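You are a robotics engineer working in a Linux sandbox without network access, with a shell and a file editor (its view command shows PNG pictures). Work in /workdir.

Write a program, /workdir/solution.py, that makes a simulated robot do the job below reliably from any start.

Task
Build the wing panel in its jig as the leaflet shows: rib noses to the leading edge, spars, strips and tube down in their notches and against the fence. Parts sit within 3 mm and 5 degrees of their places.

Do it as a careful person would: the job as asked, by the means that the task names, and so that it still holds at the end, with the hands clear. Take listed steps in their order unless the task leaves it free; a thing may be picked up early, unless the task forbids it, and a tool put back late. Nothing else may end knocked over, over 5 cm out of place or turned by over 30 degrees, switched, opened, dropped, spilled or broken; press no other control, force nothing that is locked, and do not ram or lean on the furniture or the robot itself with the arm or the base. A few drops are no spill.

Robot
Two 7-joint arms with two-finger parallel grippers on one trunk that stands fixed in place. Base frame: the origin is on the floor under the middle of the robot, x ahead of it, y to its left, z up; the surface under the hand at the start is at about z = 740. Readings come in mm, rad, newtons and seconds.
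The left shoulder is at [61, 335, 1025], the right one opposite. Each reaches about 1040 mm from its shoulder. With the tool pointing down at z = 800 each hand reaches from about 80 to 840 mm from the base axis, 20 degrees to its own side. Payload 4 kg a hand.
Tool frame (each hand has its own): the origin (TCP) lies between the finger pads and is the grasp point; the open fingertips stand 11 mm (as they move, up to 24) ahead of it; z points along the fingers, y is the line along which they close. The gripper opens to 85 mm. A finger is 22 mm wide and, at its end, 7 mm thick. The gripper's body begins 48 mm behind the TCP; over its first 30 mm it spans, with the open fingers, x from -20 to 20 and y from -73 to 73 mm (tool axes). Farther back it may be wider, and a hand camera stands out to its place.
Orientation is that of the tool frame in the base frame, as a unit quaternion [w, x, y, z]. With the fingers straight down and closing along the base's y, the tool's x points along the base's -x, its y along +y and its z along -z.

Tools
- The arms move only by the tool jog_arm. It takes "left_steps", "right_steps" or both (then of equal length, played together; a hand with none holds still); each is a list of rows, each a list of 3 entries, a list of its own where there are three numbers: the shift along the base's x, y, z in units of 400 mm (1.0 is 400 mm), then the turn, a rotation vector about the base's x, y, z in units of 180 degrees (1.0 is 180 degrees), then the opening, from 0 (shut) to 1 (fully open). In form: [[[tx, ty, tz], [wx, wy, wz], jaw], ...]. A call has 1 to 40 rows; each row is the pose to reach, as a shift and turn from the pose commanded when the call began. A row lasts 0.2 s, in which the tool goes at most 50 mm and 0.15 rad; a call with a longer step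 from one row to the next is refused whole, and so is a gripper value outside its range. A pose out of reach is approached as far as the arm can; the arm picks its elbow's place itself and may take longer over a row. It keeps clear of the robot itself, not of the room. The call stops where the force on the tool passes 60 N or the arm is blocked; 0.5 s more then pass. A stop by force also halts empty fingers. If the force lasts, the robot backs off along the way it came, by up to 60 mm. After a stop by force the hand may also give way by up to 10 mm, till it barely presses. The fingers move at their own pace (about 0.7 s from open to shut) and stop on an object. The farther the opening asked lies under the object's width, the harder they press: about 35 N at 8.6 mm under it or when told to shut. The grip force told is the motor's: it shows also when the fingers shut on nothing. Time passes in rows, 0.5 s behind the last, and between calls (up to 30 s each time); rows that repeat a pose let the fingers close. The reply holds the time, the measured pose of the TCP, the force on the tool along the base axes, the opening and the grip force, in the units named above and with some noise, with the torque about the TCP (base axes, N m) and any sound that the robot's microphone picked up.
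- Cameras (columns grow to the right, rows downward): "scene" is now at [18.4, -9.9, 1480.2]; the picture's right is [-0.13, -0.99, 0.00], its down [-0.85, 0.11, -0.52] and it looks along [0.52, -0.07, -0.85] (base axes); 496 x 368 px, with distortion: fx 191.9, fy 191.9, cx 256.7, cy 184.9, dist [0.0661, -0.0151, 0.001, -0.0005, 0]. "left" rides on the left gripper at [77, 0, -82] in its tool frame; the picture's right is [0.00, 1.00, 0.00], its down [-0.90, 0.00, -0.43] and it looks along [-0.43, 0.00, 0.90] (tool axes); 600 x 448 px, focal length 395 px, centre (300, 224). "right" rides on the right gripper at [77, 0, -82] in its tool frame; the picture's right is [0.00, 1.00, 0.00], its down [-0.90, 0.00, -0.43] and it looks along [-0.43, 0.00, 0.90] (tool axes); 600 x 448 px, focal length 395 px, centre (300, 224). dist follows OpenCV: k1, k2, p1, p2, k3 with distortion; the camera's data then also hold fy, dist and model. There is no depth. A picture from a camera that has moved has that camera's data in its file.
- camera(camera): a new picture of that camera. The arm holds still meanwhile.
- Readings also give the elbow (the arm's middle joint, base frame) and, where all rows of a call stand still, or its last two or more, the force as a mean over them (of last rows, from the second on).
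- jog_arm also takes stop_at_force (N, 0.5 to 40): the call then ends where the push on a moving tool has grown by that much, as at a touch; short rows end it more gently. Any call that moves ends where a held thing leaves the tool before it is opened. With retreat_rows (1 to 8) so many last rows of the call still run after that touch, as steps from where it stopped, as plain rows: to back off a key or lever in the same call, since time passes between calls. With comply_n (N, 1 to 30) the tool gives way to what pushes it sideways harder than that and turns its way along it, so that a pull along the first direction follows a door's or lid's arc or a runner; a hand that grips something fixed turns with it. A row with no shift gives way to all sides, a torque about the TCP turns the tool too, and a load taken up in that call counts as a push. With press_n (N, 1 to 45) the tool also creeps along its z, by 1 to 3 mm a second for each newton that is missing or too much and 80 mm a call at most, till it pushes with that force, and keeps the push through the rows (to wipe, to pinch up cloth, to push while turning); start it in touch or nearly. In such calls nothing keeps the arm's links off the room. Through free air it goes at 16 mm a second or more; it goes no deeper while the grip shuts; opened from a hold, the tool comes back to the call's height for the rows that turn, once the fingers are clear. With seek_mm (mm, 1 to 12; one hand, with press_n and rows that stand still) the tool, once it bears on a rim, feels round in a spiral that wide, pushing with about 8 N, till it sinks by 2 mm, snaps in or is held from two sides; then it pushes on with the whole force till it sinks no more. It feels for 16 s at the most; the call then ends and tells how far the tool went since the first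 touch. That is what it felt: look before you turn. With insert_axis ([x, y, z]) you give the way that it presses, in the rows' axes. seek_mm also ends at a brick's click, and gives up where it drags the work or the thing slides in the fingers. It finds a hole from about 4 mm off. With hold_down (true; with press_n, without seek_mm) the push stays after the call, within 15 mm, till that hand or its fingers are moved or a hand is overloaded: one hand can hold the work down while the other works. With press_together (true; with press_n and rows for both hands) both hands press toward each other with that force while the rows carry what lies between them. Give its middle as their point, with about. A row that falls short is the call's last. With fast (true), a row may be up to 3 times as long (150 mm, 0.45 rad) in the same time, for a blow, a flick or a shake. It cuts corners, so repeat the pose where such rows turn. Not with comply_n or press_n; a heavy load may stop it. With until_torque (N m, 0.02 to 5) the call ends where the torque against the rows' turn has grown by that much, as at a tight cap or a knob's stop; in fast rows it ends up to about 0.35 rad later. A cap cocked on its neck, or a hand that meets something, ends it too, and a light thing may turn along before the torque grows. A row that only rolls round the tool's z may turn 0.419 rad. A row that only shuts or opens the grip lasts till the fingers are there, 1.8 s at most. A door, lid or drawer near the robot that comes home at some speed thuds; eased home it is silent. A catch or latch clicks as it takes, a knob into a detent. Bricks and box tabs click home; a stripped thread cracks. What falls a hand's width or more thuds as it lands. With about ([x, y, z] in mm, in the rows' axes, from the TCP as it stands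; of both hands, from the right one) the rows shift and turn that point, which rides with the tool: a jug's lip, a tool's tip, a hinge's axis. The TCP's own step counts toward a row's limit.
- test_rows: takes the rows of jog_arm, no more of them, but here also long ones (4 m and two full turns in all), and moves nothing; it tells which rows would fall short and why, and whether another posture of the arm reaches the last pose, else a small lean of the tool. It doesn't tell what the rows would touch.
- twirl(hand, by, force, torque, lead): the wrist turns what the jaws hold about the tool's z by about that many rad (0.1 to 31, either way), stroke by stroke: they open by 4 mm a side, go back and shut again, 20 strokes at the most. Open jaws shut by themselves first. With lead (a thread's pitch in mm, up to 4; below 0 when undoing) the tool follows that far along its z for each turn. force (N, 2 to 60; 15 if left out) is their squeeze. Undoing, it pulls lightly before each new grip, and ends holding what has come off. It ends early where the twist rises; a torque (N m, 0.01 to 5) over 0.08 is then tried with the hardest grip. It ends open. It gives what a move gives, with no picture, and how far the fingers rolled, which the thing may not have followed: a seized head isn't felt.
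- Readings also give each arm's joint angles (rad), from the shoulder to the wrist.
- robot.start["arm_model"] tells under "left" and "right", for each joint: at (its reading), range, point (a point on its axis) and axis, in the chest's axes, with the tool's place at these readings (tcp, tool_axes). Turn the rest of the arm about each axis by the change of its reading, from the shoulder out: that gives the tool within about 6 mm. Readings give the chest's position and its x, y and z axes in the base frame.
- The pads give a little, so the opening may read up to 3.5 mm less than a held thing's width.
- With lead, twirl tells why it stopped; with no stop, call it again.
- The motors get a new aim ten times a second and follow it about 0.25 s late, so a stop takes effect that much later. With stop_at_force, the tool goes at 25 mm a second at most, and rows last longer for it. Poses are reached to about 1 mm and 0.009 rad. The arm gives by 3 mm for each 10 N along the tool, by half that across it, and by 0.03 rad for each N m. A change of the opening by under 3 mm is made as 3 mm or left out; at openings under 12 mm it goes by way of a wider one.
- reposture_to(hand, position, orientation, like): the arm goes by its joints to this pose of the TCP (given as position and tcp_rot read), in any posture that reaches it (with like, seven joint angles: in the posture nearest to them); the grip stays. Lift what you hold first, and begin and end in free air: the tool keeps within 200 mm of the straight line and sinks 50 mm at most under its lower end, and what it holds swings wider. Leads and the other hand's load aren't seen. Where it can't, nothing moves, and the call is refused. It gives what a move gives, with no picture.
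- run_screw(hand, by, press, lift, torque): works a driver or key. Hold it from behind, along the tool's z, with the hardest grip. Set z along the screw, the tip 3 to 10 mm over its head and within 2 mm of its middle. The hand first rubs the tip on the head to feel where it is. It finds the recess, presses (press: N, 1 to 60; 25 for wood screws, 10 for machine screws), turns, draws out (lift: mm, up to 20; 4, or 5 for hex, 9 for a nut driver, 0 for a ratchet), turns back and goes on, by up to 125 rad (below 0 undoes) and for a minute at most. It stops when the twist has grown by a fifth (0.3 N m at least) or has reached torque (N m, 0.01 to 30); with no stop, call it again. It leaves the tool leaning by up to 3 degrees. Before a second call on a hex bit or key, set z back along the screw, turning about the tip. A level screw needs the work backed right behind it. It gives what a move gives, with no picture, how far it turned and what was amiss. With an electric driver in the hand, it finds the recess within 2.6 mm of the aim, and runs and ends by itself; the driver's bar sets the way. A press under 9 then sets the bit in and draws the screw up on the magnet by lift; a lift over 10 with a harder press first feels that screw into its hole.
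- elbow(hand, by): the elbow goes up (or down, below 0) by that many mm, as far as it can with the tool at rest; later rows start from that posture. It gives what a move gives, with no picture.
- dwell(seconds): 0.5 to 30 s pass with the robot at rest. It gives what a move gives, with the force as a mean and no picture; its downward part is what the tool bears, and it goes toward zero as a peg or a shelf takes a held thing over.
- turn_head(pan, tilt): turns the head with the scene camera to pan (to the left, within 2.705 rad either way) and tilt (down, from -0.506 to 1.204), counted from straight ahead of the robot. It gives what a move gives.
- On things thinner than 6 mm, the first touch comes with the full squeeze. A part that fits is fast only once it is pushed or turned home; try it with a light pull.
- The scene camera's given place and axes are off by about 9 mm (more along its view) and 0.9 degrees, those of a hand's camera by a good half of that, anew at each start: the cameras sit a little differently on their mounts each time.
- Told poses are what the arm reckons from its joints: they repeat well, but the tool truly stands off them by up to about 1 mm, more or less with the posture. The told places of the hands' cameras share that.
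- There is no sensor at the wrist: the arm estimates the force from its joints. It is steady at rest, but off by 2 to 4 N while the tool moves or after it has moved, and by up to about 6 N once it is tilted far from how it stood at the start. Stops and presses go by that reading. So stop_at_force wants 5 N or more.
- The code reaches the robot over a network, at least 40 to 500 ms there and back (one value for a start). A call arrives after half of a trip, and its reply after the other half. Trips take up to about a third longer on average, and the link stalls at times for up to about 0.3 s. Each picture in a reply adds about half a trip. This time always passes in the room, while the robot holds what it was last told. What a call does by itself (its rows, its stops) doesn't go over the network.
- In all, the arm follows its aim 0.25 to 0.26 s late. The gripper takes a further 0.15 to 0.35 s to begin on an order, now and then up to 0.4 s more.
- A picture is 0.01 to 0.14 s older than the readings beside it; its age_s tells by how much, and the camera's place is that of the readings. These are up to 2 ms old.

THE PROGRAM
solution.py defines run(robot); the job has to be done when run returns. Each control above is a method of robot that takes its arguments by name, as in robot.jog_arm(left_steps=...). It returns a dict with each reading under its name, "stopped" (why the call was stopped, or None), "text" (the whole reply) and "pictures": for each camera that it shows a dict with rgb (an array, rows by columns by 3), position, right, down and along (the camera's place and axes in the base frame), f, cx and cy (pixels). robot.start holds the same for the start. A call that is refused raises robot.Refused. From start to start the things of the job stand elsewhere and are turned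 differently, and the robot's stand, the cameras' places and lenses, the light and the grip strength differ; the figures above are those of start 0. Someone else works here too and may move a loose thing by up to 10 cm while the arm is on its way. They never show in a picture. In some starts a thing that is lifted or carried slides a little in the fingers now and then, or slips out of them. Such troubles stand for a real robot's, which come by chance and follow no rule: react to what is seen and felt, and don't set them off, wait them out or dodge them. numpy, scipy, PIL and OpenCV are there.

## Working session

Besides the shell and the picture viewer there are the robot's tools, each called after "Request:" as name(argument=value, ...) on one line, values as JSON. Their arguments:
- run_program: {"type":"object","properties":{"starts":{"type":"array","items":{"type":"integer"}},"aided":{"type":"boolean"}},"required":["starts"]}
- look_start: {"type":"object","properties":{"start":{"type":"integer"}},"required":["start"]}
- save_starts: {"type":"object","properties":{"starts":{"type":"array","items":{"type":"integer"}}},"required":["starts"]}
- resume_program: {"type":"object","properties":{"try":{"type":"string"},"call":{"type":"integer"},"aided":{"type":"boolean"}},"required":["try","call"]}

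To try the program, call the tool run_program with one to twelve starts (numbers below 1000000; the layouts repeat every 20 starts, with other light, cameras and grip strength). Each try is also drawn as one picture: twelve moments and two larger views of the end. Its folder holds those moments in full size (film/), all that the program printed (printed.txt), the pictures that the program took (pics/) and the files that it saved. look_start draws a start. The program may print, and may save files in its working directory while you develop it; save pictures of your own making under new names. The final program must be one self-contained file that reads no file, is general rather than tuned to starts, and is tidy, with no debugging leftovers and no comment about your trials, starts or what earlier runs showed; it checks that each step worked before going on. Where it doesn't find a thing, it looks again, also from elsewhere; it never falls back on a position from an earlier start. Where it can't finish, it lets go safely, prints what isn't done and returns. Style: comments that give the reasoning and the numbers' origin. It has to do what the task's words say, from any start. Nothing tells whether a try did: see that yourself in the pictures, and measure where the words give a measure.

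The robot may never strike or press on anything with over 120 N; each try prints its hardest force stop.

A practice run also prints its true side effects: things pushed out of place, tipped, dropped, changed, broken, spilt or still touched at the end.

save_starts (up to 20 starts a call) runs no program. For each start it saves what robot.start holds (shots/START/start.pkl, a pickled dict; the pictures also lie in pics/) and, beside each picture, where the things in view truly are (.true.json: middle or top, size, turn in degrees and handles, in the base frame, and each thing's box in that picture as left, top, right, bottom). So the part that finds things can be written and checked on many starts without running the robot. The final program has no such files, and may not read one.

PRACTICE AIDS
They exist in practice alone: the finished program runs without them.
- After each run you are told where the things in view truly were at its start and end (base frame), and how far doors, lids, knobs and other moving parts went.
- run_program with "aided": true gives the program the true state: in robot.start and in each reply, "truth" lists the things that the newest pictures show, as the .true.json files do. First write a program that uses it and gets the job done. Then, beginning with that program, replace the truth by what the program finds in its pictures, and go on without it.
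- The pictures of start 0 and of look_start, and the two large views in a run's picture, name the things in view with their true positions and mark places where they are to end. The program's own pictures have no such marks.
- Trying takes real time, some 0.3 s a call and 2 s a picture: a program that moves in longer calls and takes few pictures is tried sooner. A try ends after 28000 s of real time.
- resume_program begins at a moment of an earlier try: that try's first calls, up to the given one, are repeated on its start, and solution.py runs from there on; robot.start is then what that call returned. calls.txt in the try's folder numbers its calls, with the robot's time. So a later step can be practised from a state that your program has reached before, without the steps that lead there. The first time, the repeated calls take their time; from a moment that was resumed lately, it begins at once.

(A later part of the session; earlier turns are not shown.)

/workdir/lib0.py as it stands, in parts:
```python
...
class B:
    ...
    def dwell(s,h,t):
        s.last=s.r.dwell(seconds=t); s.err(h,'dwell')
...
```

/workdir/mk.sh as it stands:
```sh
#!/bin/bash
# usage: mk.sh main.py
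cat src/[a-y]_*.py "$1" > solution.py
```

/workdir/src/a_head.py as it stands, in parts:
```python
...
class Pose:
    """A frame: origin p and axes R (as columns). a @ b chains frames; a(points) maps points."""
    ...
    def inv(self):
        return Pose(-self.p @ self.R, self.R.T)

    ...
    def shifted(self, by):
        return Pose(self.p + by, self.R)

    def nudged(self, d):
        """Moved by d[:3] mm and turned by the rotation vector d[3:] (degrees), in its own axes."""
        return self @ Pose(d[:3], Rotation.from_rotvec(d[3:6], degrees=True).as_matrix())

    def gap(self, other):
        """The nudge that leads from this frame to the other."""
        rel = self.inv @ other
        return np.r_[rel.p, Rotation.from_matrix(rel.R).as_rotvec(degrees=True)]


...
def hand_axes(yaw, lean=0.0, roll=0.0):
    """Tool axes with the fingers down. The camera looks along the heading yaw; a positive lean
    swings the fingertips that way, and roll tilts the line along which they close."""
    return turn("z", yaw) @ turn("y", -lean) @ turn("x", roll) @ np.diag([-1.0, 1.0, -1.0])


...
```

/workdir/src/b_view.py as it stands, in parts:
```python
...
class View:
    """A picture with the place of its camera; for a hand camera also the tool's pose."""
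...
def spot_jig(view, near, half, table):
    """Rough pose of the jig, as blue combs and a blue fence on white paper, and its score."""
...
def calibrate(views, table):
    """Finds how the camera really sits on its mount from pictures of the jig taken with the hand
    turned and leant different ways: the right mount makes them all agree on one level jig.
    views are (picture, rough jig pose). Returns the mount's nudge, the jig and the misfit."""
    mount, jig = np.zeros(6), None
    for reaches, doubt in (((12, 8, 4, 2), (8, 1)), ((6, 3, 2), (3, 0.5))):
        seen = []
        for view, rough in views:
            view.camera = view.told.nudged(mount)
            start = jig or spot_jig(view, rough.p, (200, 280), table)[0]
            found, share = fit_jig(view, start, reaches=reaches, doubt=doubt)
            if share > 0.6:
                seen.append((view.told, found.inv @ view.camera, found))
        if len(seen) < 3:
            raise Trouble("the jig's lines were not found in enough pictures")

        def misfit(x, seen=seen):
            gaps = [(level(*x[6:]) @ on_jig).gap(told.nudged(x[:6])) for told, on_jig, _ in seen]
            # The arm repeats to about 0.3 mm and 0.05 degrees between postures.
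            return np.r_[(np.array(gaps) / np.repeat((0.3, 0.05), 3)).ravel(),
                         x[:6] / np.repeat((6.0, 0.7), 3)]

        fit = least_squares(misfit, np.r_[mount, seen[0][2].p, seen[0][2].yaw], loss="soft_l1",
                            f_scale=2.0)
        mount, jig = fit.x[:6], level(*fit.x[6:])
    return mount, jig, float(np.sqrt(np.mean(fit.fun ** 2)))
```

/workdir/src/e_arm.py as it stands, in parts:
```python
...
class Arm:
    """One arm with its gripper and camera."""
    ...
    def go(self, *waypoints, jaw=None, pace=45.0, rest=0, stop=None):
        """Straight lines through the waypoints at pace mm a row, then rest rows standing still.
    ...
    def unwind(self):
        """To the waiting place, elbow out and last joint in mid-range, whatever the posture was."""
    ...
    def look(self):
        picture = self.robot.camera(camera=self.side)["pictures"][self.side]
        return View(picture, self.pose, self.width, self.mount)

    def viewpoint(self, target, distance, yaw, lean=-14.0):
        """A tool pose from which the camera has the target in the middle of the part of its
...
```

View /workdir/v/a.png

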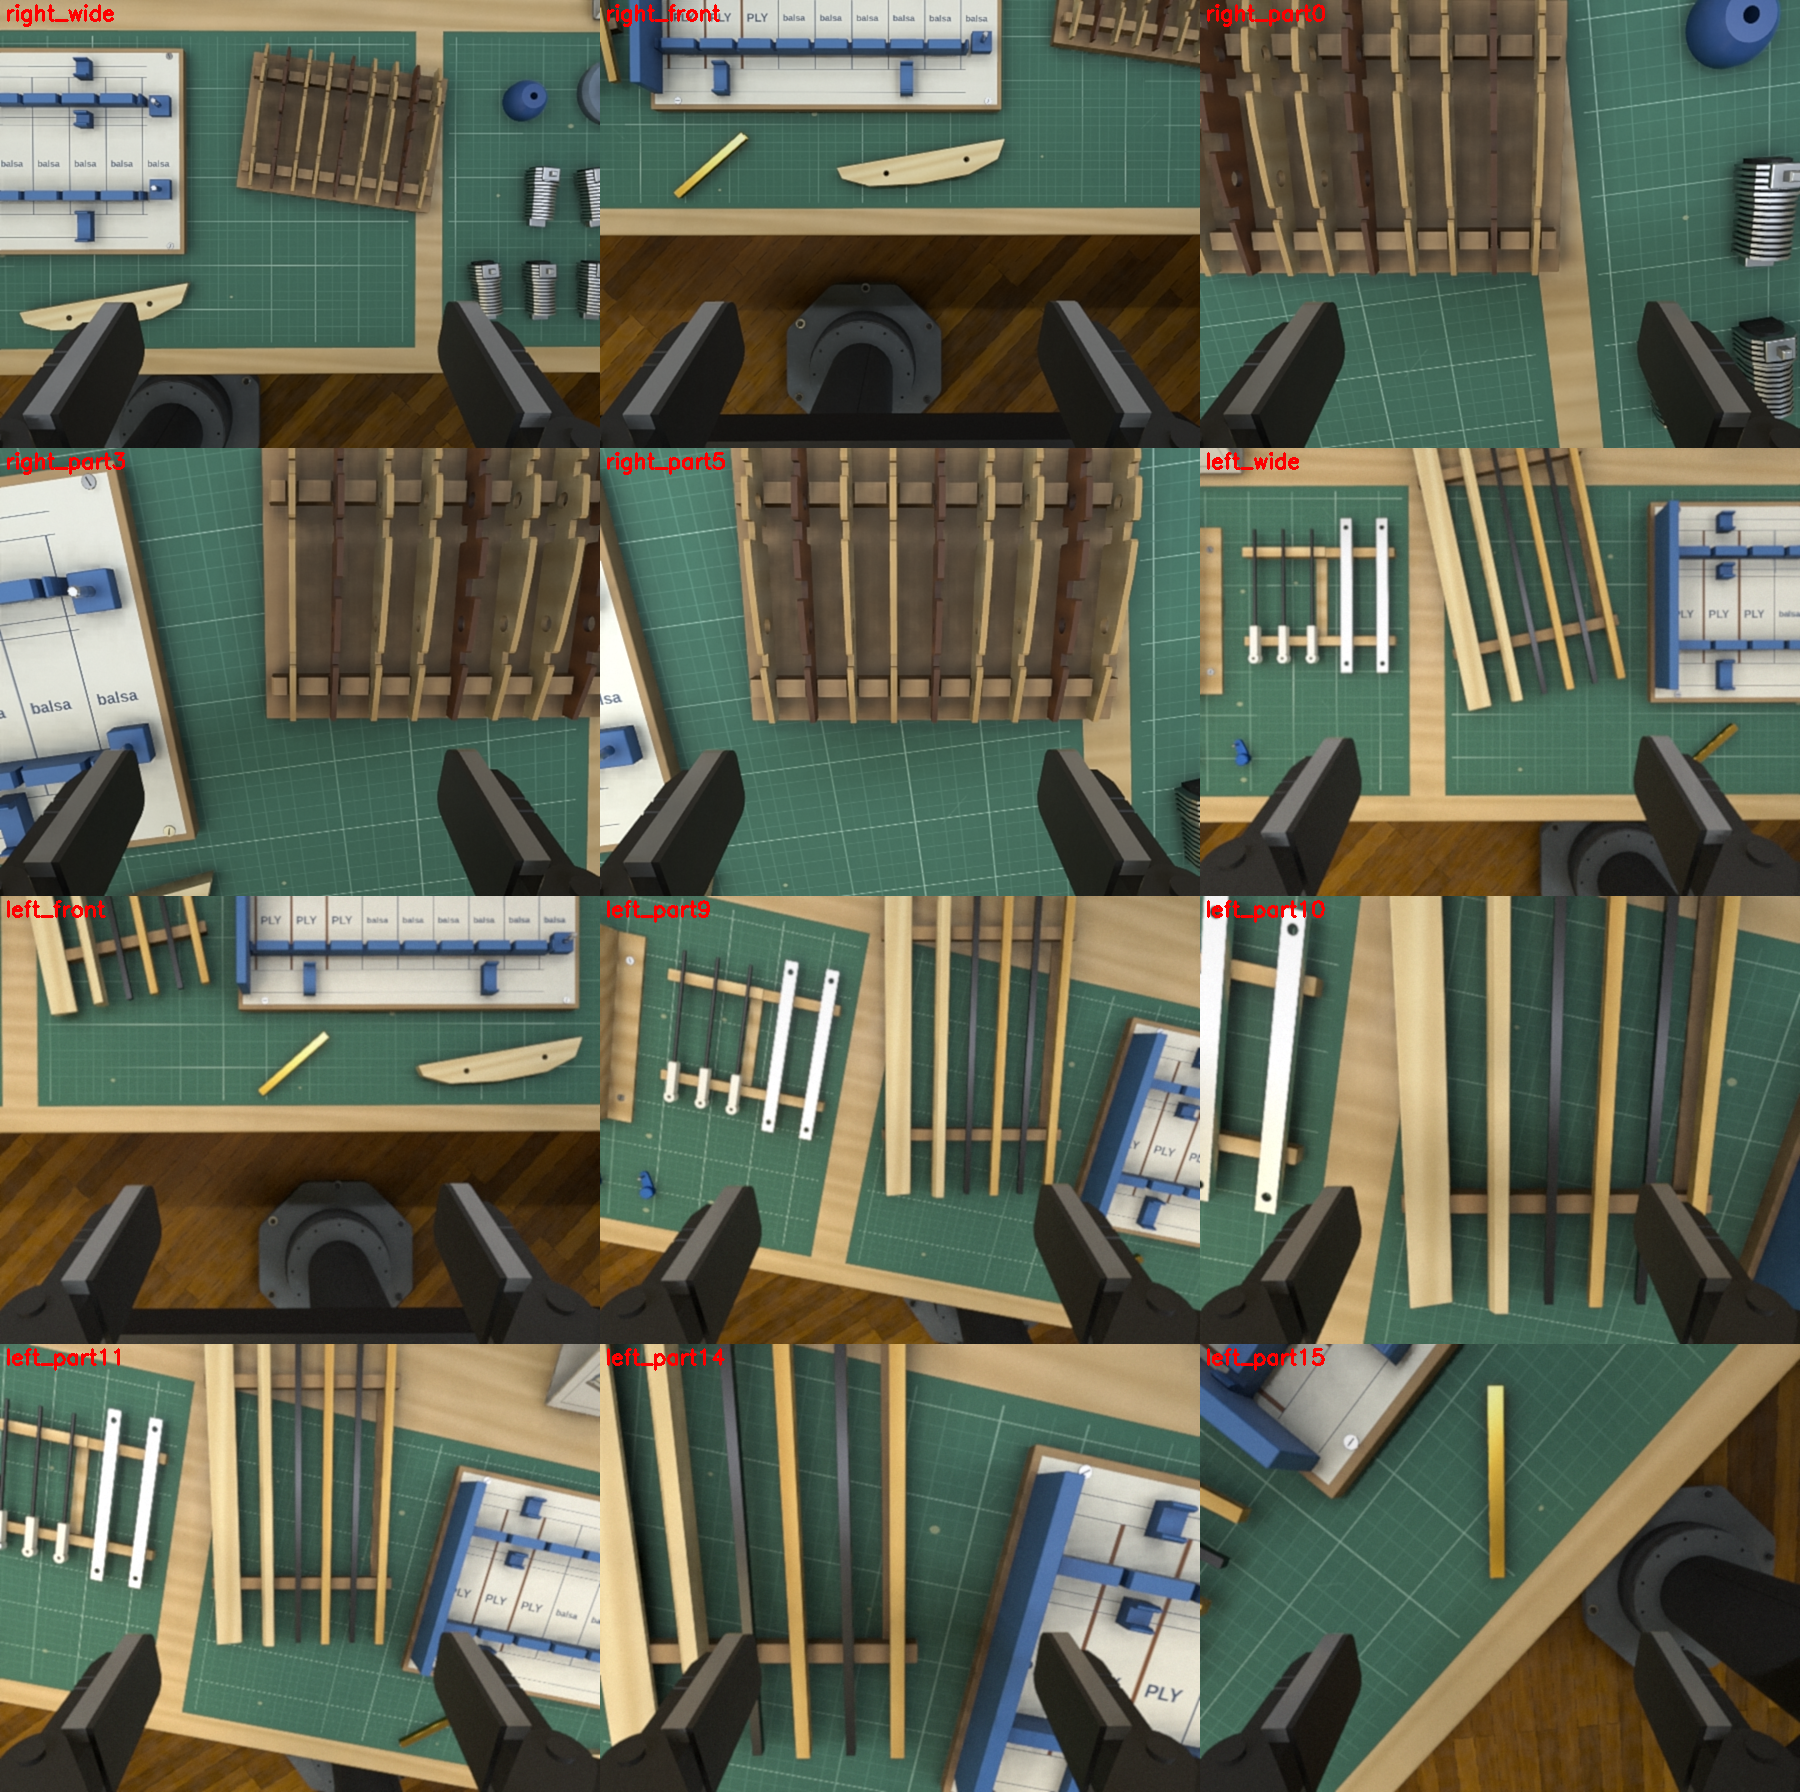

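```bash
cd /workdir && cat > main_t.py <<'EOF'

def run(robot):
    np.set_printoptions(precision=2,suppress=True,linewidth=170)
    arms={s:Arm(robot,s) for s in ('left','right')}
    rough,sc=spot_jig(View(robot.start['pictures']['scene']),(550,0),(350,550),740)
    for a in arms.values(): a.unwind()
    for arm in arms.values():
        s=arm.sign; views=[]
        for x,y,d,yaw,lean,jaw in [(0,s*40,260,180,-25,85),(-10,s*60,220,-s*90,20,20),(-20,s*80,220,180,15,20),(-10,s*60,220,s*90,-35,85)]:
            pose=arm.viewpoint(rough((x,y,0)),d,yaw,lean)
            arm.go(Pose((*arm.aim.p[:2],max(arm.aim.p[2],850)),arm.aim.R),Pose((*pose.p[:2],max(pose.p[2],850)),pose.R),pose,rest=4,jaw=jaw)
            views.append((arm.look(),rough))
        arm.mount,jig,e=calibrate(views,740)
        print(arm.side,arm.mount,jig.p,jig.yaw,e)
        R=hand_axes(90 if s>0 else 180)
        for jaw,pt in ((0,(-15,20)),(14,(-15,-20))):
            at=lambda z: Pose(jig((*pt,z)),R)
            arm.go(Pose((*arm.aim.p[:2],max(arm.aim.p[2],850)),arm.aim.R),at(100),at(80),jaw=jaw,rest=2)
            off=np.zeros(6)
            for z in (65,55,47,41,36,32,29):
                goal=at(z)
                arm.go(goal.nudged(off),pace=3,rest=1)
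                g=arm.pose.gap(goal); print(z,g,arm.force)
                if jaw==0: off=off+g
            for step,f in ((0.5,5),):
                r=arm.go(at(14).nudged(off),pace=step,stop=f)
                print('touch',r,jig.inv(arm.pose.p),arm.force,arm.width,arm.reply['time'])
                print(arm.reply['text'][:300].replace('\n',' | '))
                r=robot.dwell(seconds=0.5); arm.reply=r; print(jig.inv(arm.pose.p),arm.force)
                arm.go(arm.aim.shifted((0,0,-1)),rest=2);print(jig.inv(arm.pose.p),jig.inv(arm.aim.p),arm.force)
                arm.go(arm.aim.shifted((0,0,-1)),rest=2);print(jig.inv(arm.pose.p),jig.inv(arm.aim.p),arm.force)
            arm.go(at(60))
        arm.go(Pose((*arm.aim.p[:2],950),arm.aim.R),arm.home)
EOF
./mk.sh main_t.py
```

```text
(no output)
```

Request:
run_program(starts=[0])

```text
start 0: the program ran to its end; ended at 148 s after 72 calls; force stops 0; side effects: none; picture: runs/009_start0/film.png
truly, at the start (base frame, mm): plywood rib middle [519.0, -417.0, 769.0], turned -99.0 degrees; plywood rib middle [540.0, -281.0, 769.0], turned -99.0 degrees; plywood rib middle [529.0, -349.0, 769.0], turned -99.0 degrees; balsa rib middle [543.0, -258.0, 769.0], turned -99.0 degrees; balsa rib middle [536.0, -304.0, 769.0], turned -99.0 degrees; balsa rib middle [533.0, -326.0, 769.0], turned -99.0 degrees; balsa rib middle [526.0, -372.0, 769.0], turned -99.0 degrees; balsa rib middle [523.0, -394.0, 769.0], turned -99.0 degrees; balsa rib middle [516.0, -440.0, 769.0], turned -99.0 degrees; trailing edge middle [565.0, 375.0, 756.0], turned 0.0 degrees; leading edge middle [566.0, 333.0, 759.0], turned 0.0 degrees; carbon strip middle [566.0, 301.0, 755.0], turned 0.0 degrees; spruce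 spar middle [566.0, 272.0, 756.0], turned 0.0 degrees; carbon strip middle [566.0, 243.0, 755.0], turned 0.0 degrees; spruce spar middle [566.0, 214.0, 756.0], turned 0.0 degrees; brass joiner tube middle [318.0, 36.0, 744.0], turned 83.0 degrees
truly, at the end (base frame, mm): plywood rib middle [519.0, -417.0, 769.0], turned -99.0 degrees; plywood rib middle [540.0, -281.0, 769.0], turned -99.0 degrees; plywood rib middle [529.0, -349.0, 769.0], turned -99.0 degrees; balsa rib middle [543.0, -258.0, 769.0], turned -99.0 degrees; balsa rib middle [536.0, -304.0, 769.0], turned -99.0 degrees; balsa rib middle [533.0, -326.0, 769.0], turned -99.0 degrees; balsa rib middle [526.0, -372.0, 769.0], turned -99.0 degrees; balsa rib middle [523.0, -394.0, 769.0], turned -99.0 degrees; balsa rib middle [516.0, -440.0, 769.0], turned -99.0 degrees; trailing edge middle [565.0, 375.0, 756.0], turned 0.0 degrees; leading edge middle [566.0, 333.0, 759.0], turned 0.0 degrees; carbon strip middle [566.0, 301.0, 755.0], turned 0.0 degrees; spruce spar middle [566.0, 272.0, 756.0], turned 0.0 degrees; carbon strip middle [566.0, 243.0, 755.0], turned 0.0 degrees; spruce spar middle [566.0, 214.0, 756.0], turned 0.0 degrees; brass joiner tube middle [318.0, 36.0, 744.0], turned 83.0 degrees
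 260.0, 1209
[-14.34 -19.57  24.48] [-1.4 -1.3 -0.3]
[-14.24 -19.57  24.48] [-14.34 -19.57  23.48] [-1.6 -1.   2.1]
[-14.24 -19.57  24.48] [-14.34 -19.57  22.48] [-2.  -0.5  3.8]
right [ 0.15  2.61 -3.83  0.26  0.54  0.2 ] [506.85  -5.54 752.86] -0.03252981354868189 0.9571281112075509
65 [ 0.56 -0.27 -0.26 -0.11  0.    0.  ] [-0.7 -0.1  0.1]
55 [-0.14  0.13  0.04 -0.11  0.   -0.11] [-1.   0.  -0.9]
47 [-0.74  0.43 -0.06 -0.11  0.    0.  ] [-0.6 -1.   0.4]
41 [ 0.06 -0.78  0.33  0.46  0.11  0.  ] [-1.1  0.5  1.2]
36 [ 0.06  0.23 -0.16 -0.11  0.   -0.11] [-0.5  0.1  1.6]
32 [-0.24  0.23  0.34 -0.11  0.   -0.11] [-0.8  0.   0.7]
29 [ 0.66  0.43 -0.16 -0.11  0.    0.34] [ 0.2  0.9 -0.3]
touch stopped in row 17 (right hand): the force on the tool changed by as much as was asked; the commanded pose now lies on the row's line, as far along as the tool got [-14.56  19.83  23.24] [0.  0.2 0.6] 0.0 121.7
time: 121.7 | left_position: [429.4, 399.7, 1010.0] | left_tcp_rot: [0.0, 1.0, -0.002, 0.001] | left_contact_force: [-0.5, -0.8, 0.2] | left_torque: [-0.08, -0.07, 0.05] | left_width: 14.1 | left_gripper_force: 0.0 | left_joint angles: [-0.981, 0.379, -1.077, 1.73, 0.353, 1.244, -0.178] | left_elbow: [137.0, 459.8,
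[-14.66  19.73  23.24] [ 0.2  0.4 -0.1]
[-14.56  19.83  23.24] [-14.56  19.83  22.24] [-0.2  0.   2.4]
[-14.56  19.83  23.24] [-14.56  19.83  21.24] [-0.6 -0.5  4.1]
65 [-0.06  0.53 -0.26  0.34 -0.    0.  ] [-0.4 -0.7  1.2]
55 [ 0.24  0.53 -0.16  0.34 -0.   -0.11] [-0.5 -0.1  1.4]
47 [ 0.04  0.53  0.14  0.34 -0.   -0.11] [-0.9  0.1  1.2]
41 [ 0.64  0.03 -0.76  0.34 -0.   -0.11] [-0.2  0.   0.9]
36 [ 0.04  0.13 -0.26  0.34 -0.   -0.11] [ 0.3 -0.4  1.2]
32 [-0.26 -0.07 -0.76  0.34 -0.   -0.11] [-0.3 -0.5  0.3]
29 [ 0.54  0.13 -0.16  0.34 -0.    0.  ] [-0.4 -0.4  1. ]
touch stopped in row 16 (right hand): the force on the tool changed by as much as was asked; the commanded pose now lies on the row's line, as far along as the tool got [-15.04 -20.07  23.64] [-0.3  0.2  1.9] 14.1 140.2
time: 140.2 | left_position: [429.5, 399.7, 1010.0] | left_tcp_rot: [-0.001, 1.0, -0.002, 0.001] | left_contact_force: [-0.4, 0.1, 0.4] | left_torque: [-0.06, -0.06, 0.08] | left_width: 14.1 | left_gripper_force: 0.1 | left_joint angles: [-0.979, 0.379, -1.077, 1.73, 0.353, 1.244, -0.178] | left_elbow: [137.0, 459.
[-14.94 -19.87  23.64] [-0.4  0.5  1.6]
[-14.94 -19.87  23.64] [-15.04 -20.07  22.64] [-0.7  0.2  3.8]
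[-14.94 -19.87  23.64] [-15.04 -20.07  21.64] [-1.  -0.3  5.6]
```

```bash
cd /workdir && cut -c1-200 runs/009_start0/printed.txt | head -32
```

```text
left [-2.45 -2.73 -1.67  0.15  0.37 -0.2 ] [505.07  -3.65 751.82] -0.07376140001285544 0.48100414806338027
65 [-0.27  0.61 -0.82 -0.08 -0.08  0.  ] [-0.6  0.7  1.1]
55 [ 0.23 -0.49 -0.12 -0.08 -0.08  0.  ] [0.3 0.  0.7]
47 [ 0.13 -0.29  0.48 -0.08 -0.08  0.  ] [ 0.4 -0.4  0.1]
41 [0.53 0.61 0.08 0.24 0.4  0.08] [-0.8 -1.2  0.7]
36 [-0.87  0.21 -0.02 -0.24 -0.08  0.  ] [-0.9 -0.6 -0.3]
32 [ 0.53 -0.19 -0.22  0.24 -0.08  0.  ] [-0.9 -1.4 -0.5]
29 [ 0.33 -0.09  0.58  0.24 -0.08  0.  ] [-0.5 -1.8 -0.8]
touch stopped in row 15 (left hand): the force on the tool changed by as much as was asked; the commanded pose now lies on the row's line, as far along as the tool got [-15.49  20.03  24.18] [-1.1 -1.
time: 55.2 | left_position: [489.6, 16.4, 776.0] | left_tcp_rot: [-0.001, 0.707, -0.707, 0.002] | left_contact_force: [-1.1, -1.6, 0.4] | left_torque: [0.09, -0.07, 0.13] | left_width: 0.0 | left_grip
[-15.39  19.93  24.18] [-0.8 -1.7  0.1]
[-15.39  19.83  24.08] [-15.49  20.03  23.18] [-1.1 -1.6  2.3]
[-15.39  19.83  24.08] [-15.49  20.03  22.18] [-1.5 -1.1  4.3]
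65 [ 0.43  0.26 -0.62  0.    0.    0.  ] [-0.9 -1.8  0.1]
55 [0.23 0.66 0.08 0.   0.   0.  ] [-1.2 -0.8 -0.4]
47 [ 0.23  0.16 -0.72  0.    0.    0.  ] [-1.2 -1.   0. ]
41 [ 0.33  0.16 -0.42  0.    0.    0.  ] [-1.2 -1.2  0.1]
36 [ 0.33  0.56 -0.52  0.    0.    0.  ] [-1.8 -2.3 -0.5]
32 [ 0.43  0.56 -0.32  0.    0.    0.  ] [-1.5 -1.7 -0.3]
29 [ 0.23  0.26 -0.42  0.    0.    0.  ] [-1.5 -1.9 -0.5]
touch stopped in row 14 (left hand): the force on the tool changed by as much as was asked; the commanded pose now lies on the row's line, as far along as the tool got [-14.34 -19.57  24.48] [-1.2 -1.
time: 73.3 | left_position: [490.7, -23.2, 776.3] | left_tcp_rot: [0.0, 0.707, -0.707, 0.0] | left_contact_force: [-1.2, -1.4, 0.2] | left_torque: [0.1, -0.39, 0.35] | left_width: 14.1 | left_gripper_
[-14.34 -19.57  24.48] [-1.4 -1.3 -0.3]
[-14.24 -19.57  24.48] [-14.34 -19.57  23.48] [-1.6 -1.   2.1]
[-14.24 -19.57  24.48] [-14.34 -19.57  22.48] [-2.  -0.5  3.8]
right [ 0.15  2.61 -3.83  0.26  0.54  0.2 ] [506.85  -5.54 752.86] -0.03252981354868189 0.9571281112075509
65 [ 0.56 -0.27 -0.26 -0.11  0.    0.  ] [-0.7 -0.1  0.1]
55 [-0.14  0.13  0.04 -0.11  0.   -0.11] [-1.   0.  -0.9]
47 [-0.74  0.43 -0.06 -0.11  0.    0.  ] [-0.6 -1.   0.4]
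41 [ 0.06 -0.78  0.33  0.46  0.11  0.  ] [-1.1  0.5  1.2]
36 [ 0.06  0.23 -0.16 -0.11  0.   -0.11] [-0.5  0.1  1.6]
32 [-0.24  0.23  0.34 -0.11  0.   -0.11] [-0.8  0.   0.7]
```

```bash
cd /workdir && cat > main_t.py <<'EOF'

def run(robot):
    np.set_printoptions(precision=2,suppress=True,linewidth=170)
    arms={s:Arm(robot,s) for s in ('left','right')}
    for a in arms.values(): a.unwind()
    arm=arms['right']
    base=Pose((520,50,860),hand_axes(180))
    arm.go(base,rest=3)
    W=Pose(base.p)
    def rep(tag,d):
        p=arm.pose
        print(tag,np.round(d,2),p.p-base.p,Rotation.from_matrix(p.R@base.R.T).as_rotvec(degrees=True),arm.reply['right_joint angles'])
    for ax in (0,1,2,3,5):
        for d in list(np.arange(1,13))+list(np.arange(11,-1,-1)):
            v=np.zeros(6); v[ax]=d*(0.2 if ax<3 else 0.1)
            arm.go(Pose(base.p+v[:3],Rotation.from_rotvec(v[3:],degrees=True).as_matrix()@base.R))
            rep(ax,v[ax])
EOF
./mk.sh main_t.py
```

```text
(no output)
```

Request:
run_program(starts=[0])

```text
start 0: the program ran to its end; ended at 110 s after 123 calls; force stops 0; side effects: none; picture: runs/010_start0/film.png
truly, at the start (base frame, mm): plywood rib middle [519.0, -417.0, 769.0], turned -99.0 degrees; plywood rib middle [540.0, -281.0, 769.0], turned -99.0 degrees; plywood rib middle [529.0, -349.0, 769.0], turned -99.0 degrees; balsa rib middle [543.0, -258.0, 769.0], turned -99.0 degrees; balsa rib middle [536.0, -304.0, 769.0], turned -99.0 degrees; balsa rib middle [533.0, -326.0, 769.0], turned -99.0 degrees; balsa rib middle [526.0, -372.0, 769.0], turned -99.0 degrees; balsa rib middle [523.0, -394.0, 769.0], turned -99.0 degrees; balsa rib middle [516.0, -440.0, 769.0], turned -99.0 degrees; trailing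 edge middle [565.0, 375.0, 756.0], turned 0.0 degrees; leading edge middle [566.0, 333.0, 759.0], turned 0.0 degrees; carbon strip middle [566.0, 301.0, 755.0], turned 0.0 degrees; spruce spar middle [566.0, 272.0, 756.0], turned 0.0 degrees; carbon strip middle [566.0, 243.0, 755.0], turned 0.0 degrees; spruce spar middle [566.0, 214.0, 756.0], turned 0.0 degrees; brass joiner tube middle [318.0, 36.0, 744.0], turned 83.0 degrees
truly, at the end (base frame, mm): plywood rib middle [519.0, -417.0, 769.0], turned -99.0 degrees; plywood rib middle [540.0, -281.0, 769.0], turned -99.0 degrees; plywood rib middle [529.0, -349.0, 769.0], turned -99.0 degrees; balsa rib middle [543.0, -258.0, 769.0], turned -99.0 degrees; balsa rib middle [536.0, -304.0, 769.0], turned -99.0 degrees; balsa rib middle [533.0, -326.0, 769.0], turned -99.0 degrees; balsa rib middle [526.0, -372.0, 769.0], turned -99.0 degrees; balsa rib middle [523.0, -394.0, 769.0], turned -99.0 degrees; balsa rib middle [516.0, -440.0, 769.0], turned -99.0 degrees; trailing edge middle [565.0, 375.0, 756.0], turned 0.0 degrees; leading edge middle [566.0, 333.0, 759.0], turned 0.0 degrees; carbon strip middle [566.0, 301.0, 755.0], turned 0.0 degrees; spruce spar middle [566.0, 272.0, 756.0], turned 0.0 degrees; carbon strip middle [566.0, 243.0, 755.0], turned 0.0 degrees; spruce spar middle [566.0, 214.0, 756.0], turned 0.0 degrees; brass joiner tube middle [318.0, 36.0, 744.0], turned 83.0 degrees
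.23] [0.387, 0.937, -0.658, 1.166, 0.55, 1.208, -1.028]
3 0.1 [-0.3 -0.6 -0.1] [-0.23  0.23  0.23] [0.394, 0.941, -0.654, 1.157, 0.552, 1.22, -1.028]
3 0.0 [-0.3 -0.6 -0.1] [-0.23  0.23  0.23] [0.394, 0.941, -0.654, 1.157, 0.552, 1.22, -1.028]
5 0.1 [-0.3 -0.6  0. ] [-0.23  0.23  0.23] [0.394, 0.941, -0.654, 1.157, 0.552, 1.22, -1.028]
5 0.2 [-0.3 -0.7  0. ] [-0.23  0.23  0.23] [0.394, 0.941, -0.654, 1.157, 0.552, 1.22, -1.028]
5 0.3 [-0.3 -0.7  0.1] [-0.23  0.23  0.69] [0.394, 0.941, -0.656, 1.157, 0.553, 1.22, -1.021]
5 0.4 [-0.3 -0.7 -0.1] [-0.23  0.23  0.69] [0.394, 0.941, -0.656, 1.157, 0.553, 1.22, -1.021]
5 0.5 [-0.3 -0.7 -0.1] [-0.23  0.23  0.69] [0.394, 0.941, -0.656, 1.157, 0.553, 1.22, -1.021]
5 0.6 [-0.3 -0.7  0. ] [-0.23  0.23  0.69] [0.394, 0.941, -0.656, 1.157, 0.553, 1.22, -1.021]
5 0.7 [-0.3 -0.7 -0.1] [-0.23  0.23  0.69] [0.394, 0.941, -0.656, 1.157, 0.553, 1.22, -1.021]
5 0.8 [-0.3 -0.7  0. ] [-0.23  0.23  1.26] [0.394, 0.941, -0.658, 1.157, 0.555, 1.22, -1.012]
5 0.9 [-0.3 -0.7 -0.1] [-0.23  0.23  1.26] [0.394, 0.941, -0.658, 1.157, 0.555, 1.22, -1.012]
5 1.0 [-0.3 -0.7 -0.1] [-0.23  0.23  1.26] [0.394, 0.941, -0.658, 1.157, 0.555, 1.22, -1.012]
5 1.1 [-0.3 -0.7 -0.1] [-0.23  0.23  1.26] [0.394, 0.941, -0.658, 1.157, 0.555, 1.22, -1.012]
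5 1.2 [-0.3 -0.7 -0.1] [-0.23  0.23  1.26] [0.394, 0.941, -0.658, 1.157, 0.555, 1.22, -1.012]
5 1.1 [-0.3 -0.7 -0.1] [-0.23  0.23  1.26] [0.394, 0.941, -0.658, 1.157, 0.555, 1.22, -1.012]
5 1.0 [-0.3 -0.7 -0.1] [-0.23  0.23  1.26] [0.394, 0.941, -0.658, 1.157, 0.555, 1.22, -1.012]
5 0.9 [-0.3 -0.7 -0.1] [-0.23  0.23  1.26] [0.394, 0.941, -0.658, 1.157, 0.555, 1.22, -1.012]
5 0.8 [-0.3 -0.7 -0.1] [-0.23  0.23  1.26] [0.394, 0.941, -0.658, 1.157, 0.555, 1.22, -1.012]
5 0.7 [-0.3 -0.7 -0.1] [-0.23  0.23  1.26] [0.394, 0.941, -0.658, 1.157, 0.555, 1.22, -1.012]
5 0.6 [-0.3 -0.6 -0.2] [-0.23  0.23  0.69] [0.394, 0.941, -0.656, 1.157, 0.553, 1.22, -1.021]
5 0.5 [-0.2 -0.7  0. ] [-0.23  0.23  0.69] [0.394, 0.941, -0.656, 1.157, 0.553, 1.22, -1.021]
5 0.4 [-0.3 -0.7 -0.1] [-0.23  0.23  0.69] [0.394, 0.941, -0.656, 1.157, 0.553, 1.22, -1.021]
5 0.3 [-0.3 -0.7 -0.1] [-0.23  0.23  0.69] [0.394, 0.941, -0.656, 1.157, 0.553, 1.22, -1.021]
5 0.2 [-0.3 -0.7 -0.1] [-0.23  0.23  0.69] [0.394, 0.941, -0.656, 1.157, 0.553, 1.22, -1.021]
5 0.1 [-0.3 -0.6 -0.2] [-0.23  0.23  0.23] [0.396, 0.941, -0.653, 1.157, 0.55, 1.218, -1.028]
5 0.0 [-0.2 -0.7  0. ] [-0.23  0.23  0.23] [0.396, 0.939, -0.653, 1.157, 0.55, 1.218, -1.028]
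```

```bash
cd /workdir && cut -c1-200 runs/010_start0/printed.txt | awk 'NR<=30 || (NR>48 && NR<62) || NR>72'
```

```text
0 0.2 [-0.1 -0.6 -0.1] [-0.23  0.23  0.23] [0.393, 0.942, -0.66, 1.155, 0.555, 1.222, -1.03]
0 0.4 [-0.1 -0.6 -0.2] [-0.23  0.23  0.23] [0.393, 0.942, -0.66, 1.155, 0.555, 1.222, -1.03]
0 0.6 [-0.1 -0.6 -0.2] [-0.23  0.23  0.23] [0.393, 0.942, -0.66, 1.155, 0.555, 1.222, -1.03]
0 0.8 [ 1.3 -1.  -0.1] [-0.23  0.23  0.23] [0.393, 0.944, -0.658, 1.152, 0.555, 1.223, -1.028]
0 1.0 [ 1.2 -1.  -0.2] [-0.23  0.23  0.23] [0.393, 0.944, -0.658, 1.152, 0.555, 1.222, -1.028]
0 1.2 [ 1.2 -1.  -0.1] [-0.23  0.23  0.23] [0.393, 0.944, -0.658, 1.152, 0.555, 1.222, -1.028]
0 1.4 [ 1.2 -1.  -0.1] [-0.23  0.23  0.23] [0.393, 0.944, -0.658, 1.152, 0.555, 1.223, -1.028]
0 1.6 [ 1.2 -1.  -0.1] [-0.23  0.23  0.23] [0.393, 0.944, -0.658, 1.152, 0.555, 1.222, -1.028]
0 1.8 [ 1.8 -0.7  0.1] [-0.23  0.23  0.23] [0.393, 0.944, -0.658, 1.148, 0.555, 1.223, -1.026]
0 2.0 [ 1.4 -0.7  0. ] [-0.23  0.23  0.23] [0.393, 0.944, -0.658, 1.15, 0.555, 1.223, -1.026]
0 2.2 [ 1.5 -0.7  0.1] [-0.23  0.23  0.23] [0.393, 0.944, -0.658, 1.15, 0.555, 1.223, -1.026]
0 2.4 [ 2.8 -1.   0.2] [-0.23  0.23  0.23] [0.393, 0.946, -0.658, 1.145, 0.555, 1.225, -1.025]
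0 2.2 [ 2.7 -1.   0.1] [-0.23  0.23  0.23] [0.393, 0.946, -0.658, 1.147, 0.555, 1.225, -1.025]
0 2.0 [ 1.5 -0.8  0. ] [-0.23  0.23  0.23] [0.393, 0.944, -0.658, 1.15, 0.555, 1.223, -1.026]
0 1.8 [ 1.6 -0.9  0.1] [-0.23  0.23  0.23] [0.393, 0.944, -0.658, 1.15, 0.555, 1.223, -1.026]
0 1.6 [ 1.5 -0.9  0. ] [-0.23  0.23  0.23] [0.393, 0.944, -0.658, 1.15, 0.555, 1.223, -1.026]
0 1.4 [ 1.5 -0.9  0. ] [-0.23  0.23  0.23] [0.393, 0.944, -0.658, 1.15, 0.555, 1.223, -1.026]
0 1.2 [ 1.5 -0.9  0. ] [-0.23  0.23  0.23] [0.393, 0.944, -0.658, 1.15, 0.555, 1.223, -1.026]
0 1.0 [ 0.7 -0.6 -0.1] [-0.23  0.23  0.23] [0.394, 0.942, -0.658, 1.154, 0.555, 1.222, -1.028]
0 0.8 [ 0.8 -0.6  0. ] [-0.23  0.23  0.23] [0.394, 0.942, -0.658, 1.154, 0.555, 1.222, -1.028]
0 0.6 [ 0.8 -0.6 -0.1] [-0.23  0.23  0.23] [0.394, 0.942, -0.658, 1.154, 0.555, 1.222, -1.028]
0 0.4 [ 0.8 -0.6 -0.1] [-0.23  0.23  0.23] [0.394, 0.942, -0.658, 1.154, 0.555, 1.222, -1.028]
0 0.2 [ 0.8 -0.6 -0.1] [-0.23  0.23  0.23] [0.394, 0.942, -0.658, 1.154, 0.555, 1.222, -1.028]
0 0.0 [-0.6 -0.5  0. ] [-0.23  0.23  0.23] [0.394, 0.941, -0.658, 1.157, 0.553, 1.22, -1.03]
1 0.2 [-0.5 -0.5  0.1] [-0.23  0.23  0.23] [0.394, 0.941, -0.658, 1.155, 0.553, 1.22, -1.03]
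1 0.4 [-0.5 -0.5  0. ] [-0.23  0.23  0.23] [0.394, 0.941, -0.658, 1.157, 0.553, 1.22, -1.03]
1 0.6 [-0.2  0.6  0. ] [-0.23  0.23  0.23] [0.396, 0.942, -0.658, 1.152, 0.553, 1.222, -1.03]
1 0.8 [-0.2  0.5  0. ] [-0.23  0.23  0.23] [0.396, 0.942, -0.658, 1.154, 0.553, 1.222, -1.03]
1 1.0 [-0.2  0.5  0.1] [-0.23  0.23  0.23] [0.396, 0.942, -0.658, 1.154, 0.553, 1.222, -1.03]
1 1.2 [-0.2  0.6  0.1] [-0.23  0.23  0.23] [0.396, 0.942, -0.658, 1.152, 0.553, 1.222, -1.03]
2 0.2 [-0.3 -0.6  0. ] [-0.23  0.23  0.23] [0.394, 0.941, -0.656, 1.157, 0.553, 1.22, -1.03]
2 0.4 [-0.3 -0.6 -0.1] [-0.23  0.23  0.23] [0.394, 0.941, -0.656, 1.157, 0.553, 1.22, -1.03]
2 0.6 [-0.3 -0.6 -0.1] [-0.23  0.23  0.23] [0.394, 0.941, -0.656, 1.157, 0.553, 1.22, -1.03]
2 0.8 [-0.3 -0.8  1.1] [-0.23  0.23  0.23] [0.394, 0.939, -0.658, 1.155, 0.553, 1.222, -1.028]
2 1.0 [-0.3 -0.8  1.1] [-0.23  0.23  0.23] [0.394, 0.939, -0.658, 1.155, 0.553, 1.222, -1.028]
2 1.2 [-0.3 -0.8  1. ] [-0.23  0.23  0.23] [0.394, 0.939, -0.658, 1.155, 0.553, 1.222, -1.028]
2 1.4 [-0.3 -0.8  1.1] [-0.23  0.23  0.23] [0.394, 0.939, -0.658, 1.155, 0.553, 1.222, -1.028]
2 1.6 [-0.3 -0.8  1. ] [-0.23  0.23  0.23] [0.394, 0.939, -0.658, 1.155, 0.553, 1.222, -1.028]
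2 1.8 [-0.3 -0.6  1.9] [-0.23  0.23  0.23] [0.394, 0.939, -0.658, 1.154, 0.552, 1.223, -1.028]
2 2.0 [-0.3 -0.6  1.9] [-0.23  0.23  0.23] [0.394, 0.939, -0.658, 1.154, 0.552, 1.223, -1.028]
2 2.2 [-0.3 -0.6  1.8] [-0.23  0.23  0.23] [0.394, 0.939, -0.658, 1.154, 0.552, 1.223, -1.028]
2 2.4 [-0.3 -0.6  1.8] [-0.23  0.23  0.23] [0.394, 0.939, -0.658, 1.154, 0.552, 1.223, -1.028]
2 2.2 [-0.3 -0.6  1.8] [-0.23  0.23  0.23] [0.394, 0.939, -0.658, 1.154, 0.552, 1.223, -1.028]
3 0.1 [-0.3 -0.6 -0.1] [-0.23  0.23  0.23] [0.394, 0.941, -0.656, 1.157, 0.553, 1.22, -1.03]
3 0.2 [-0.3 -0.6 -0.1] [-0.23  0.23  0.23] [0.394, 0.941, -0.656, 1.157, 0.553, 1.22, -1.03]
3 0.3 [-0.3 -0.6 -0.1] [-0.23  0.23  0.23] [0.394, 0.941, -0.656, 1.157, 0.553, 1.22, -1.03]
3 0.4 [-0.3 -0.8  0. ] [0.34 0.11 0.23] [0.387, 0.937, -0.66, 1.166, 0.552, 1.208, -1.028]
3 0.5 [-0.3 -0.7  0. ] [0.34 0.11 0.23] [0.387, 0.937, -0.66, 1.166, 0.552, 1.208, -1.028]
3 0.6 [-0.3 -0.7 -0.1] [0.34 0.11 0.23] [0.387, 0.937, -0.66, 1.166, 0.552, 1.208, -1.028]
3 0.7 [-0.3 -0.7 -0.1] [0.34 0.11 0.23] [0.387, 0.937, -0.66, 1.166, 0.552, 1.208, -1.028]
3 0.8 [-0.3 -0.7 -0.1] [0.34 0.11 0.23] [0.387, 0.937, -0.66, 1.166, 0.552, 1.208, -1.028]
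3 0.9 [-0.4 -0.8  0. ] [0.8  0.11 0.23] [0.38, 0.934, -0.663, 1.176, 0.55, 1.196, -1.028]
3 1.0 [-0.3 -0.8  0. ] [0.8  0.11 0.23] [0.38, 0.934, -0.661, 1.176, 0.55, 1.196, -1.028]
3 1.1 [-0.3 -0.8 -0.1] [0.8  0.11 0.23] [0.38, 0.934, -0.661, 1.176, 0.55, 1.196, -1.028]
3 1.2 [-0.3 -0.8 -0.1] [0.8  0.11 0.23] [0.38, 0.934, -0.663, 1.176, 0.55, 1.196, -1.028]
3 1.1 [-0.3 -0.8  0. ] [0.8  0.11 0.23] [0.38, 0.934, -0.663, 1.176, 0.55, 1.196, -1.028]
3 1.0 [-0.3 -0.8 -0.1] [0.8  0.11 0.23] [0.38, 0.934, -0.661, 1.176, 0.55, 1.196, -1.028]
3 0.9 [-0.3 -0.8 -0.1] [0.8  0.11 0.23] [0.38, 0.934, -0.661, 1.176, 0.55, 1.196, -1.028]
3 0.8 [-0.3 -0.8 -0.1] [0.8  0.11 0.23] [0.38, 0.934, -0.663, 1.176, 0.55, 1.196, -1.028]
3 0.7 [-0.3 -0.8 -0.1] [0.8  0.11 0.23] [0.38, 0.934, -0.663, 1.176, 0.55, 1.196, -1.028]
3 0.6 [-0.3 -0.8 -0.1] [0.34 0.11 0.23] [0.387, 0.937, -0.658, 1.166, 0.55, 1.208, -1.028]
3 0.5 [-0.3 -0.7 -0.1] [0.34 0.11 0.23] [0.387, 0.937, -0.658, 1.166, 0.55, 1.208, -1.028]
3 0.4 [-0.3 -0.7  0. ] [0.34 0.11 0.23] [0.387, 0.937, -0.658, 1.166, 0.55, 1.208, -1.028]
3 0.3 [-0.3 -0.7  0. ] [0.34 0.11 0.23] [0.387, 0.937, -0.658, 1.166, 0.55, 1.208, -1.028]
3 0.2 [-0.3 -0.7  0. ] [0.34 0.11 0.23] [0.387, 0.937, -0.658, 1.166, 0.55, 1.208, -1.028]
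3 0.1 [-0.3 -0.6 -0.1] [-0.23  0.23  0.23] [0.394, 0.941, -0.654, 1.157, 0.552, 1.22, -1.028]
3 0.0 [-0.3 -0.6 -0.1] [-0.23  0.23  0.23] [0.394, 0.941, -0.654, 1.157, 0.552, 1.22, -1.028]
5 0.1 [-0.3 -0.6  0. ] [-0.23  0.23  0.23] [0.394, 0.941, -0.654, 1.157, 0.552, 1.22, -1.028]
5 0.2 [-0.3 -0.7  0. ] [-0.23  0.23  0.23] [0.394, 0.941, -0.654, 1.157, 0.552, 1.22, -1.028]
5 0.3 [-0.3 -0.7  0.1] [-0.23  0.23  0.69] [0.394, 0.941, -0.656, 1.157, 0.553, 1.22, -1.021]
5 0.4 [-0.3 -0.7 -0.1] [-0.23  0.23  0.69] [0.394, 0.941, -0.656, 1.157, 0.553, 1.22, -1.021]
5 0.5 [-0.3 -0.7 -0.1] [-0.23  0.23  0.69] [0.394, 0.941, -0.656, 1.157, 0.553, 1.22, -1.021]
5 0.6 [-0.3 -0.7  0. ] [-0.23  0.23  0.69] [0.394, 0.941, -0.656, 1.157, 0.553, 1.22, -1.021]
5 0.7 [-0.3 -0.7 -0.1] [-0.23  0.23  0.69] [0.394, 0.941, -0.656, 1.157, 0.553, 1.22, -1.021]
5 0.8 [-0.3 -0.7  0. ] [-0.23  0.23  1.26] [0.394, 0.941, -0.658, 1.157, 0.555, 1.22, -1.012]
5 0.9 [-0.3 -0.7 -0.1] [-0.23  0.23  1.26] [0.394, 0.941, -0.658, 1.157, 0.555, 1.22, -1.012]
5 1.0 [-0.3 -0.7 -0.1] [-0.23  0.23  1.26] [0.394, 0.941, -0.658, 1.157, 0.555, 1.22, -1.012]
5 1.1 [-0.3 -0.7 -0.1] [-0.23  0.23  1.26] [0.394, 0.941, -0.658, 1.157, 0.555, 1.22, -1.012]
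5 1.2 [-0.3 -0.7 -0.1] [-0.23  0.23  1.26] [0.394, 0.941, -0.658, 1.157, 0.555, 1.22, -1.012]
5 1.1 [-0.3 -0.7 -0.1] [-0.23  0.23  1.26] [0.394, 0.941, -0.658, 1.157, 0.555, 1.22, -1.012]
5 1.0 [-0.3 -0.7 -0.1] [-0.23  0.23  1.26] [0.394, 0.941, -0.658, 1.157, 0.555, 1.22, -1.012]
5 0.9 [-0.3 -0.7 -0.1] [-0.23  0.23  1.26] [0.394, 0.941, -0.658, 1.157, 0.555, 1.22, -1.012]
5 0.8 [-0.3 -0.7 -0.1] [-0.23  0.23  1.26] [0.394, 0.941, -0.658, 1.157, 0.555, 1.22, -1.012]
5 0.7 [-0.3 -0.7 -0.1] [-0.23  0.23  1.26] [0.394, 0.941, -0.658, 1.157, 0.555, 1.22, -1.012]
5 0.6 [-0.3 -0.6 -0.2] [-0.23  0.23  0.69] [0.394, 0.941, -0.656, 1.157, 0.553, 1.22, -1.021]
5 0.5 [-0.2 -0.7  0. ] [-0.23  0.23  0.69] [0.394, 0.941, -0.656, 1.157, 0.553, 1.22, -1.021]
5 0.4 [-0.3 -0.7 -0.1] [-0.23  0.23  0.69] [0.394, 0.941, -0.656, 1.157, 0.553, 1.22, -1.021]
5 0.3 [-0.3 -0.7 -0.1] [-0.23  0.23  0.69] [0.394, 0.941, -0.656, 1.157, 0.553, 1.22, -1.021]
5 0.2 [-0.3 -0.7 -0.1] [-0.23  0.23  0.69] [0.394, 0.941, -0.656, 1.157, 0.553, 1.22, -1.021]
5 0.1 [-0.3 -0.6 -0.2] [-0.23  0.23  0.23] [0.396, 0.941, -0.653, 1.157, 0.55, 1.218, -1.028]
5 0.0 [-0.2 -0.7  0. ] [-0.23  0.23  0.23] [0.396, 0.939, -0.653, 1.157, 0.55, 1.218, -1.028]
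```

```bash
cd /workdir && cat > main_t.py <<'EOF'

def run(robot):
    np.set_printoptions(precision=2,suppress=True,linewidth=170)
    arms={s:Arm(robot,s) for s in ('left','right')}
    for a in arms.values(): a.unwind()
    arm=arms['right']
    base=Pose((520,50,860),hand_axes(180))
    arm.go(base,rest=3)
    def at(v): return Pose(base.p+v[:3],Rotation.from_rotvec(v[3:],degrees=True).as_matrix()@base.R)
    def rep(tag,d):
        p=arm.pose
        print(tag,np.round(d,2),p.p-base.p,Rotation.from_matrix(p.R@base.R.T).as_rotvec(degrees=True))
    for ax,away in ((0,(8,8,8,0,0,0)),(1,(0,0,8,0,0,0)),(5,(0,0,0,0,0,4)),(5,(0,0,8,0,0,0))):
        for d in np.arange(0,9):
            v=np.zeros(6); v[ax]=d*(0.2 if ax<3 else 0.1)
            arm.go(at(v+away),at(v))
            rep(ax,v[ax])
    pic=robot.camera(camera='right')['pictures']['right']
    print({k:pic[k] for k in pic if k!='rgb'})
EOF
./mk.sh main_t.py
```

```text
(no output)
```

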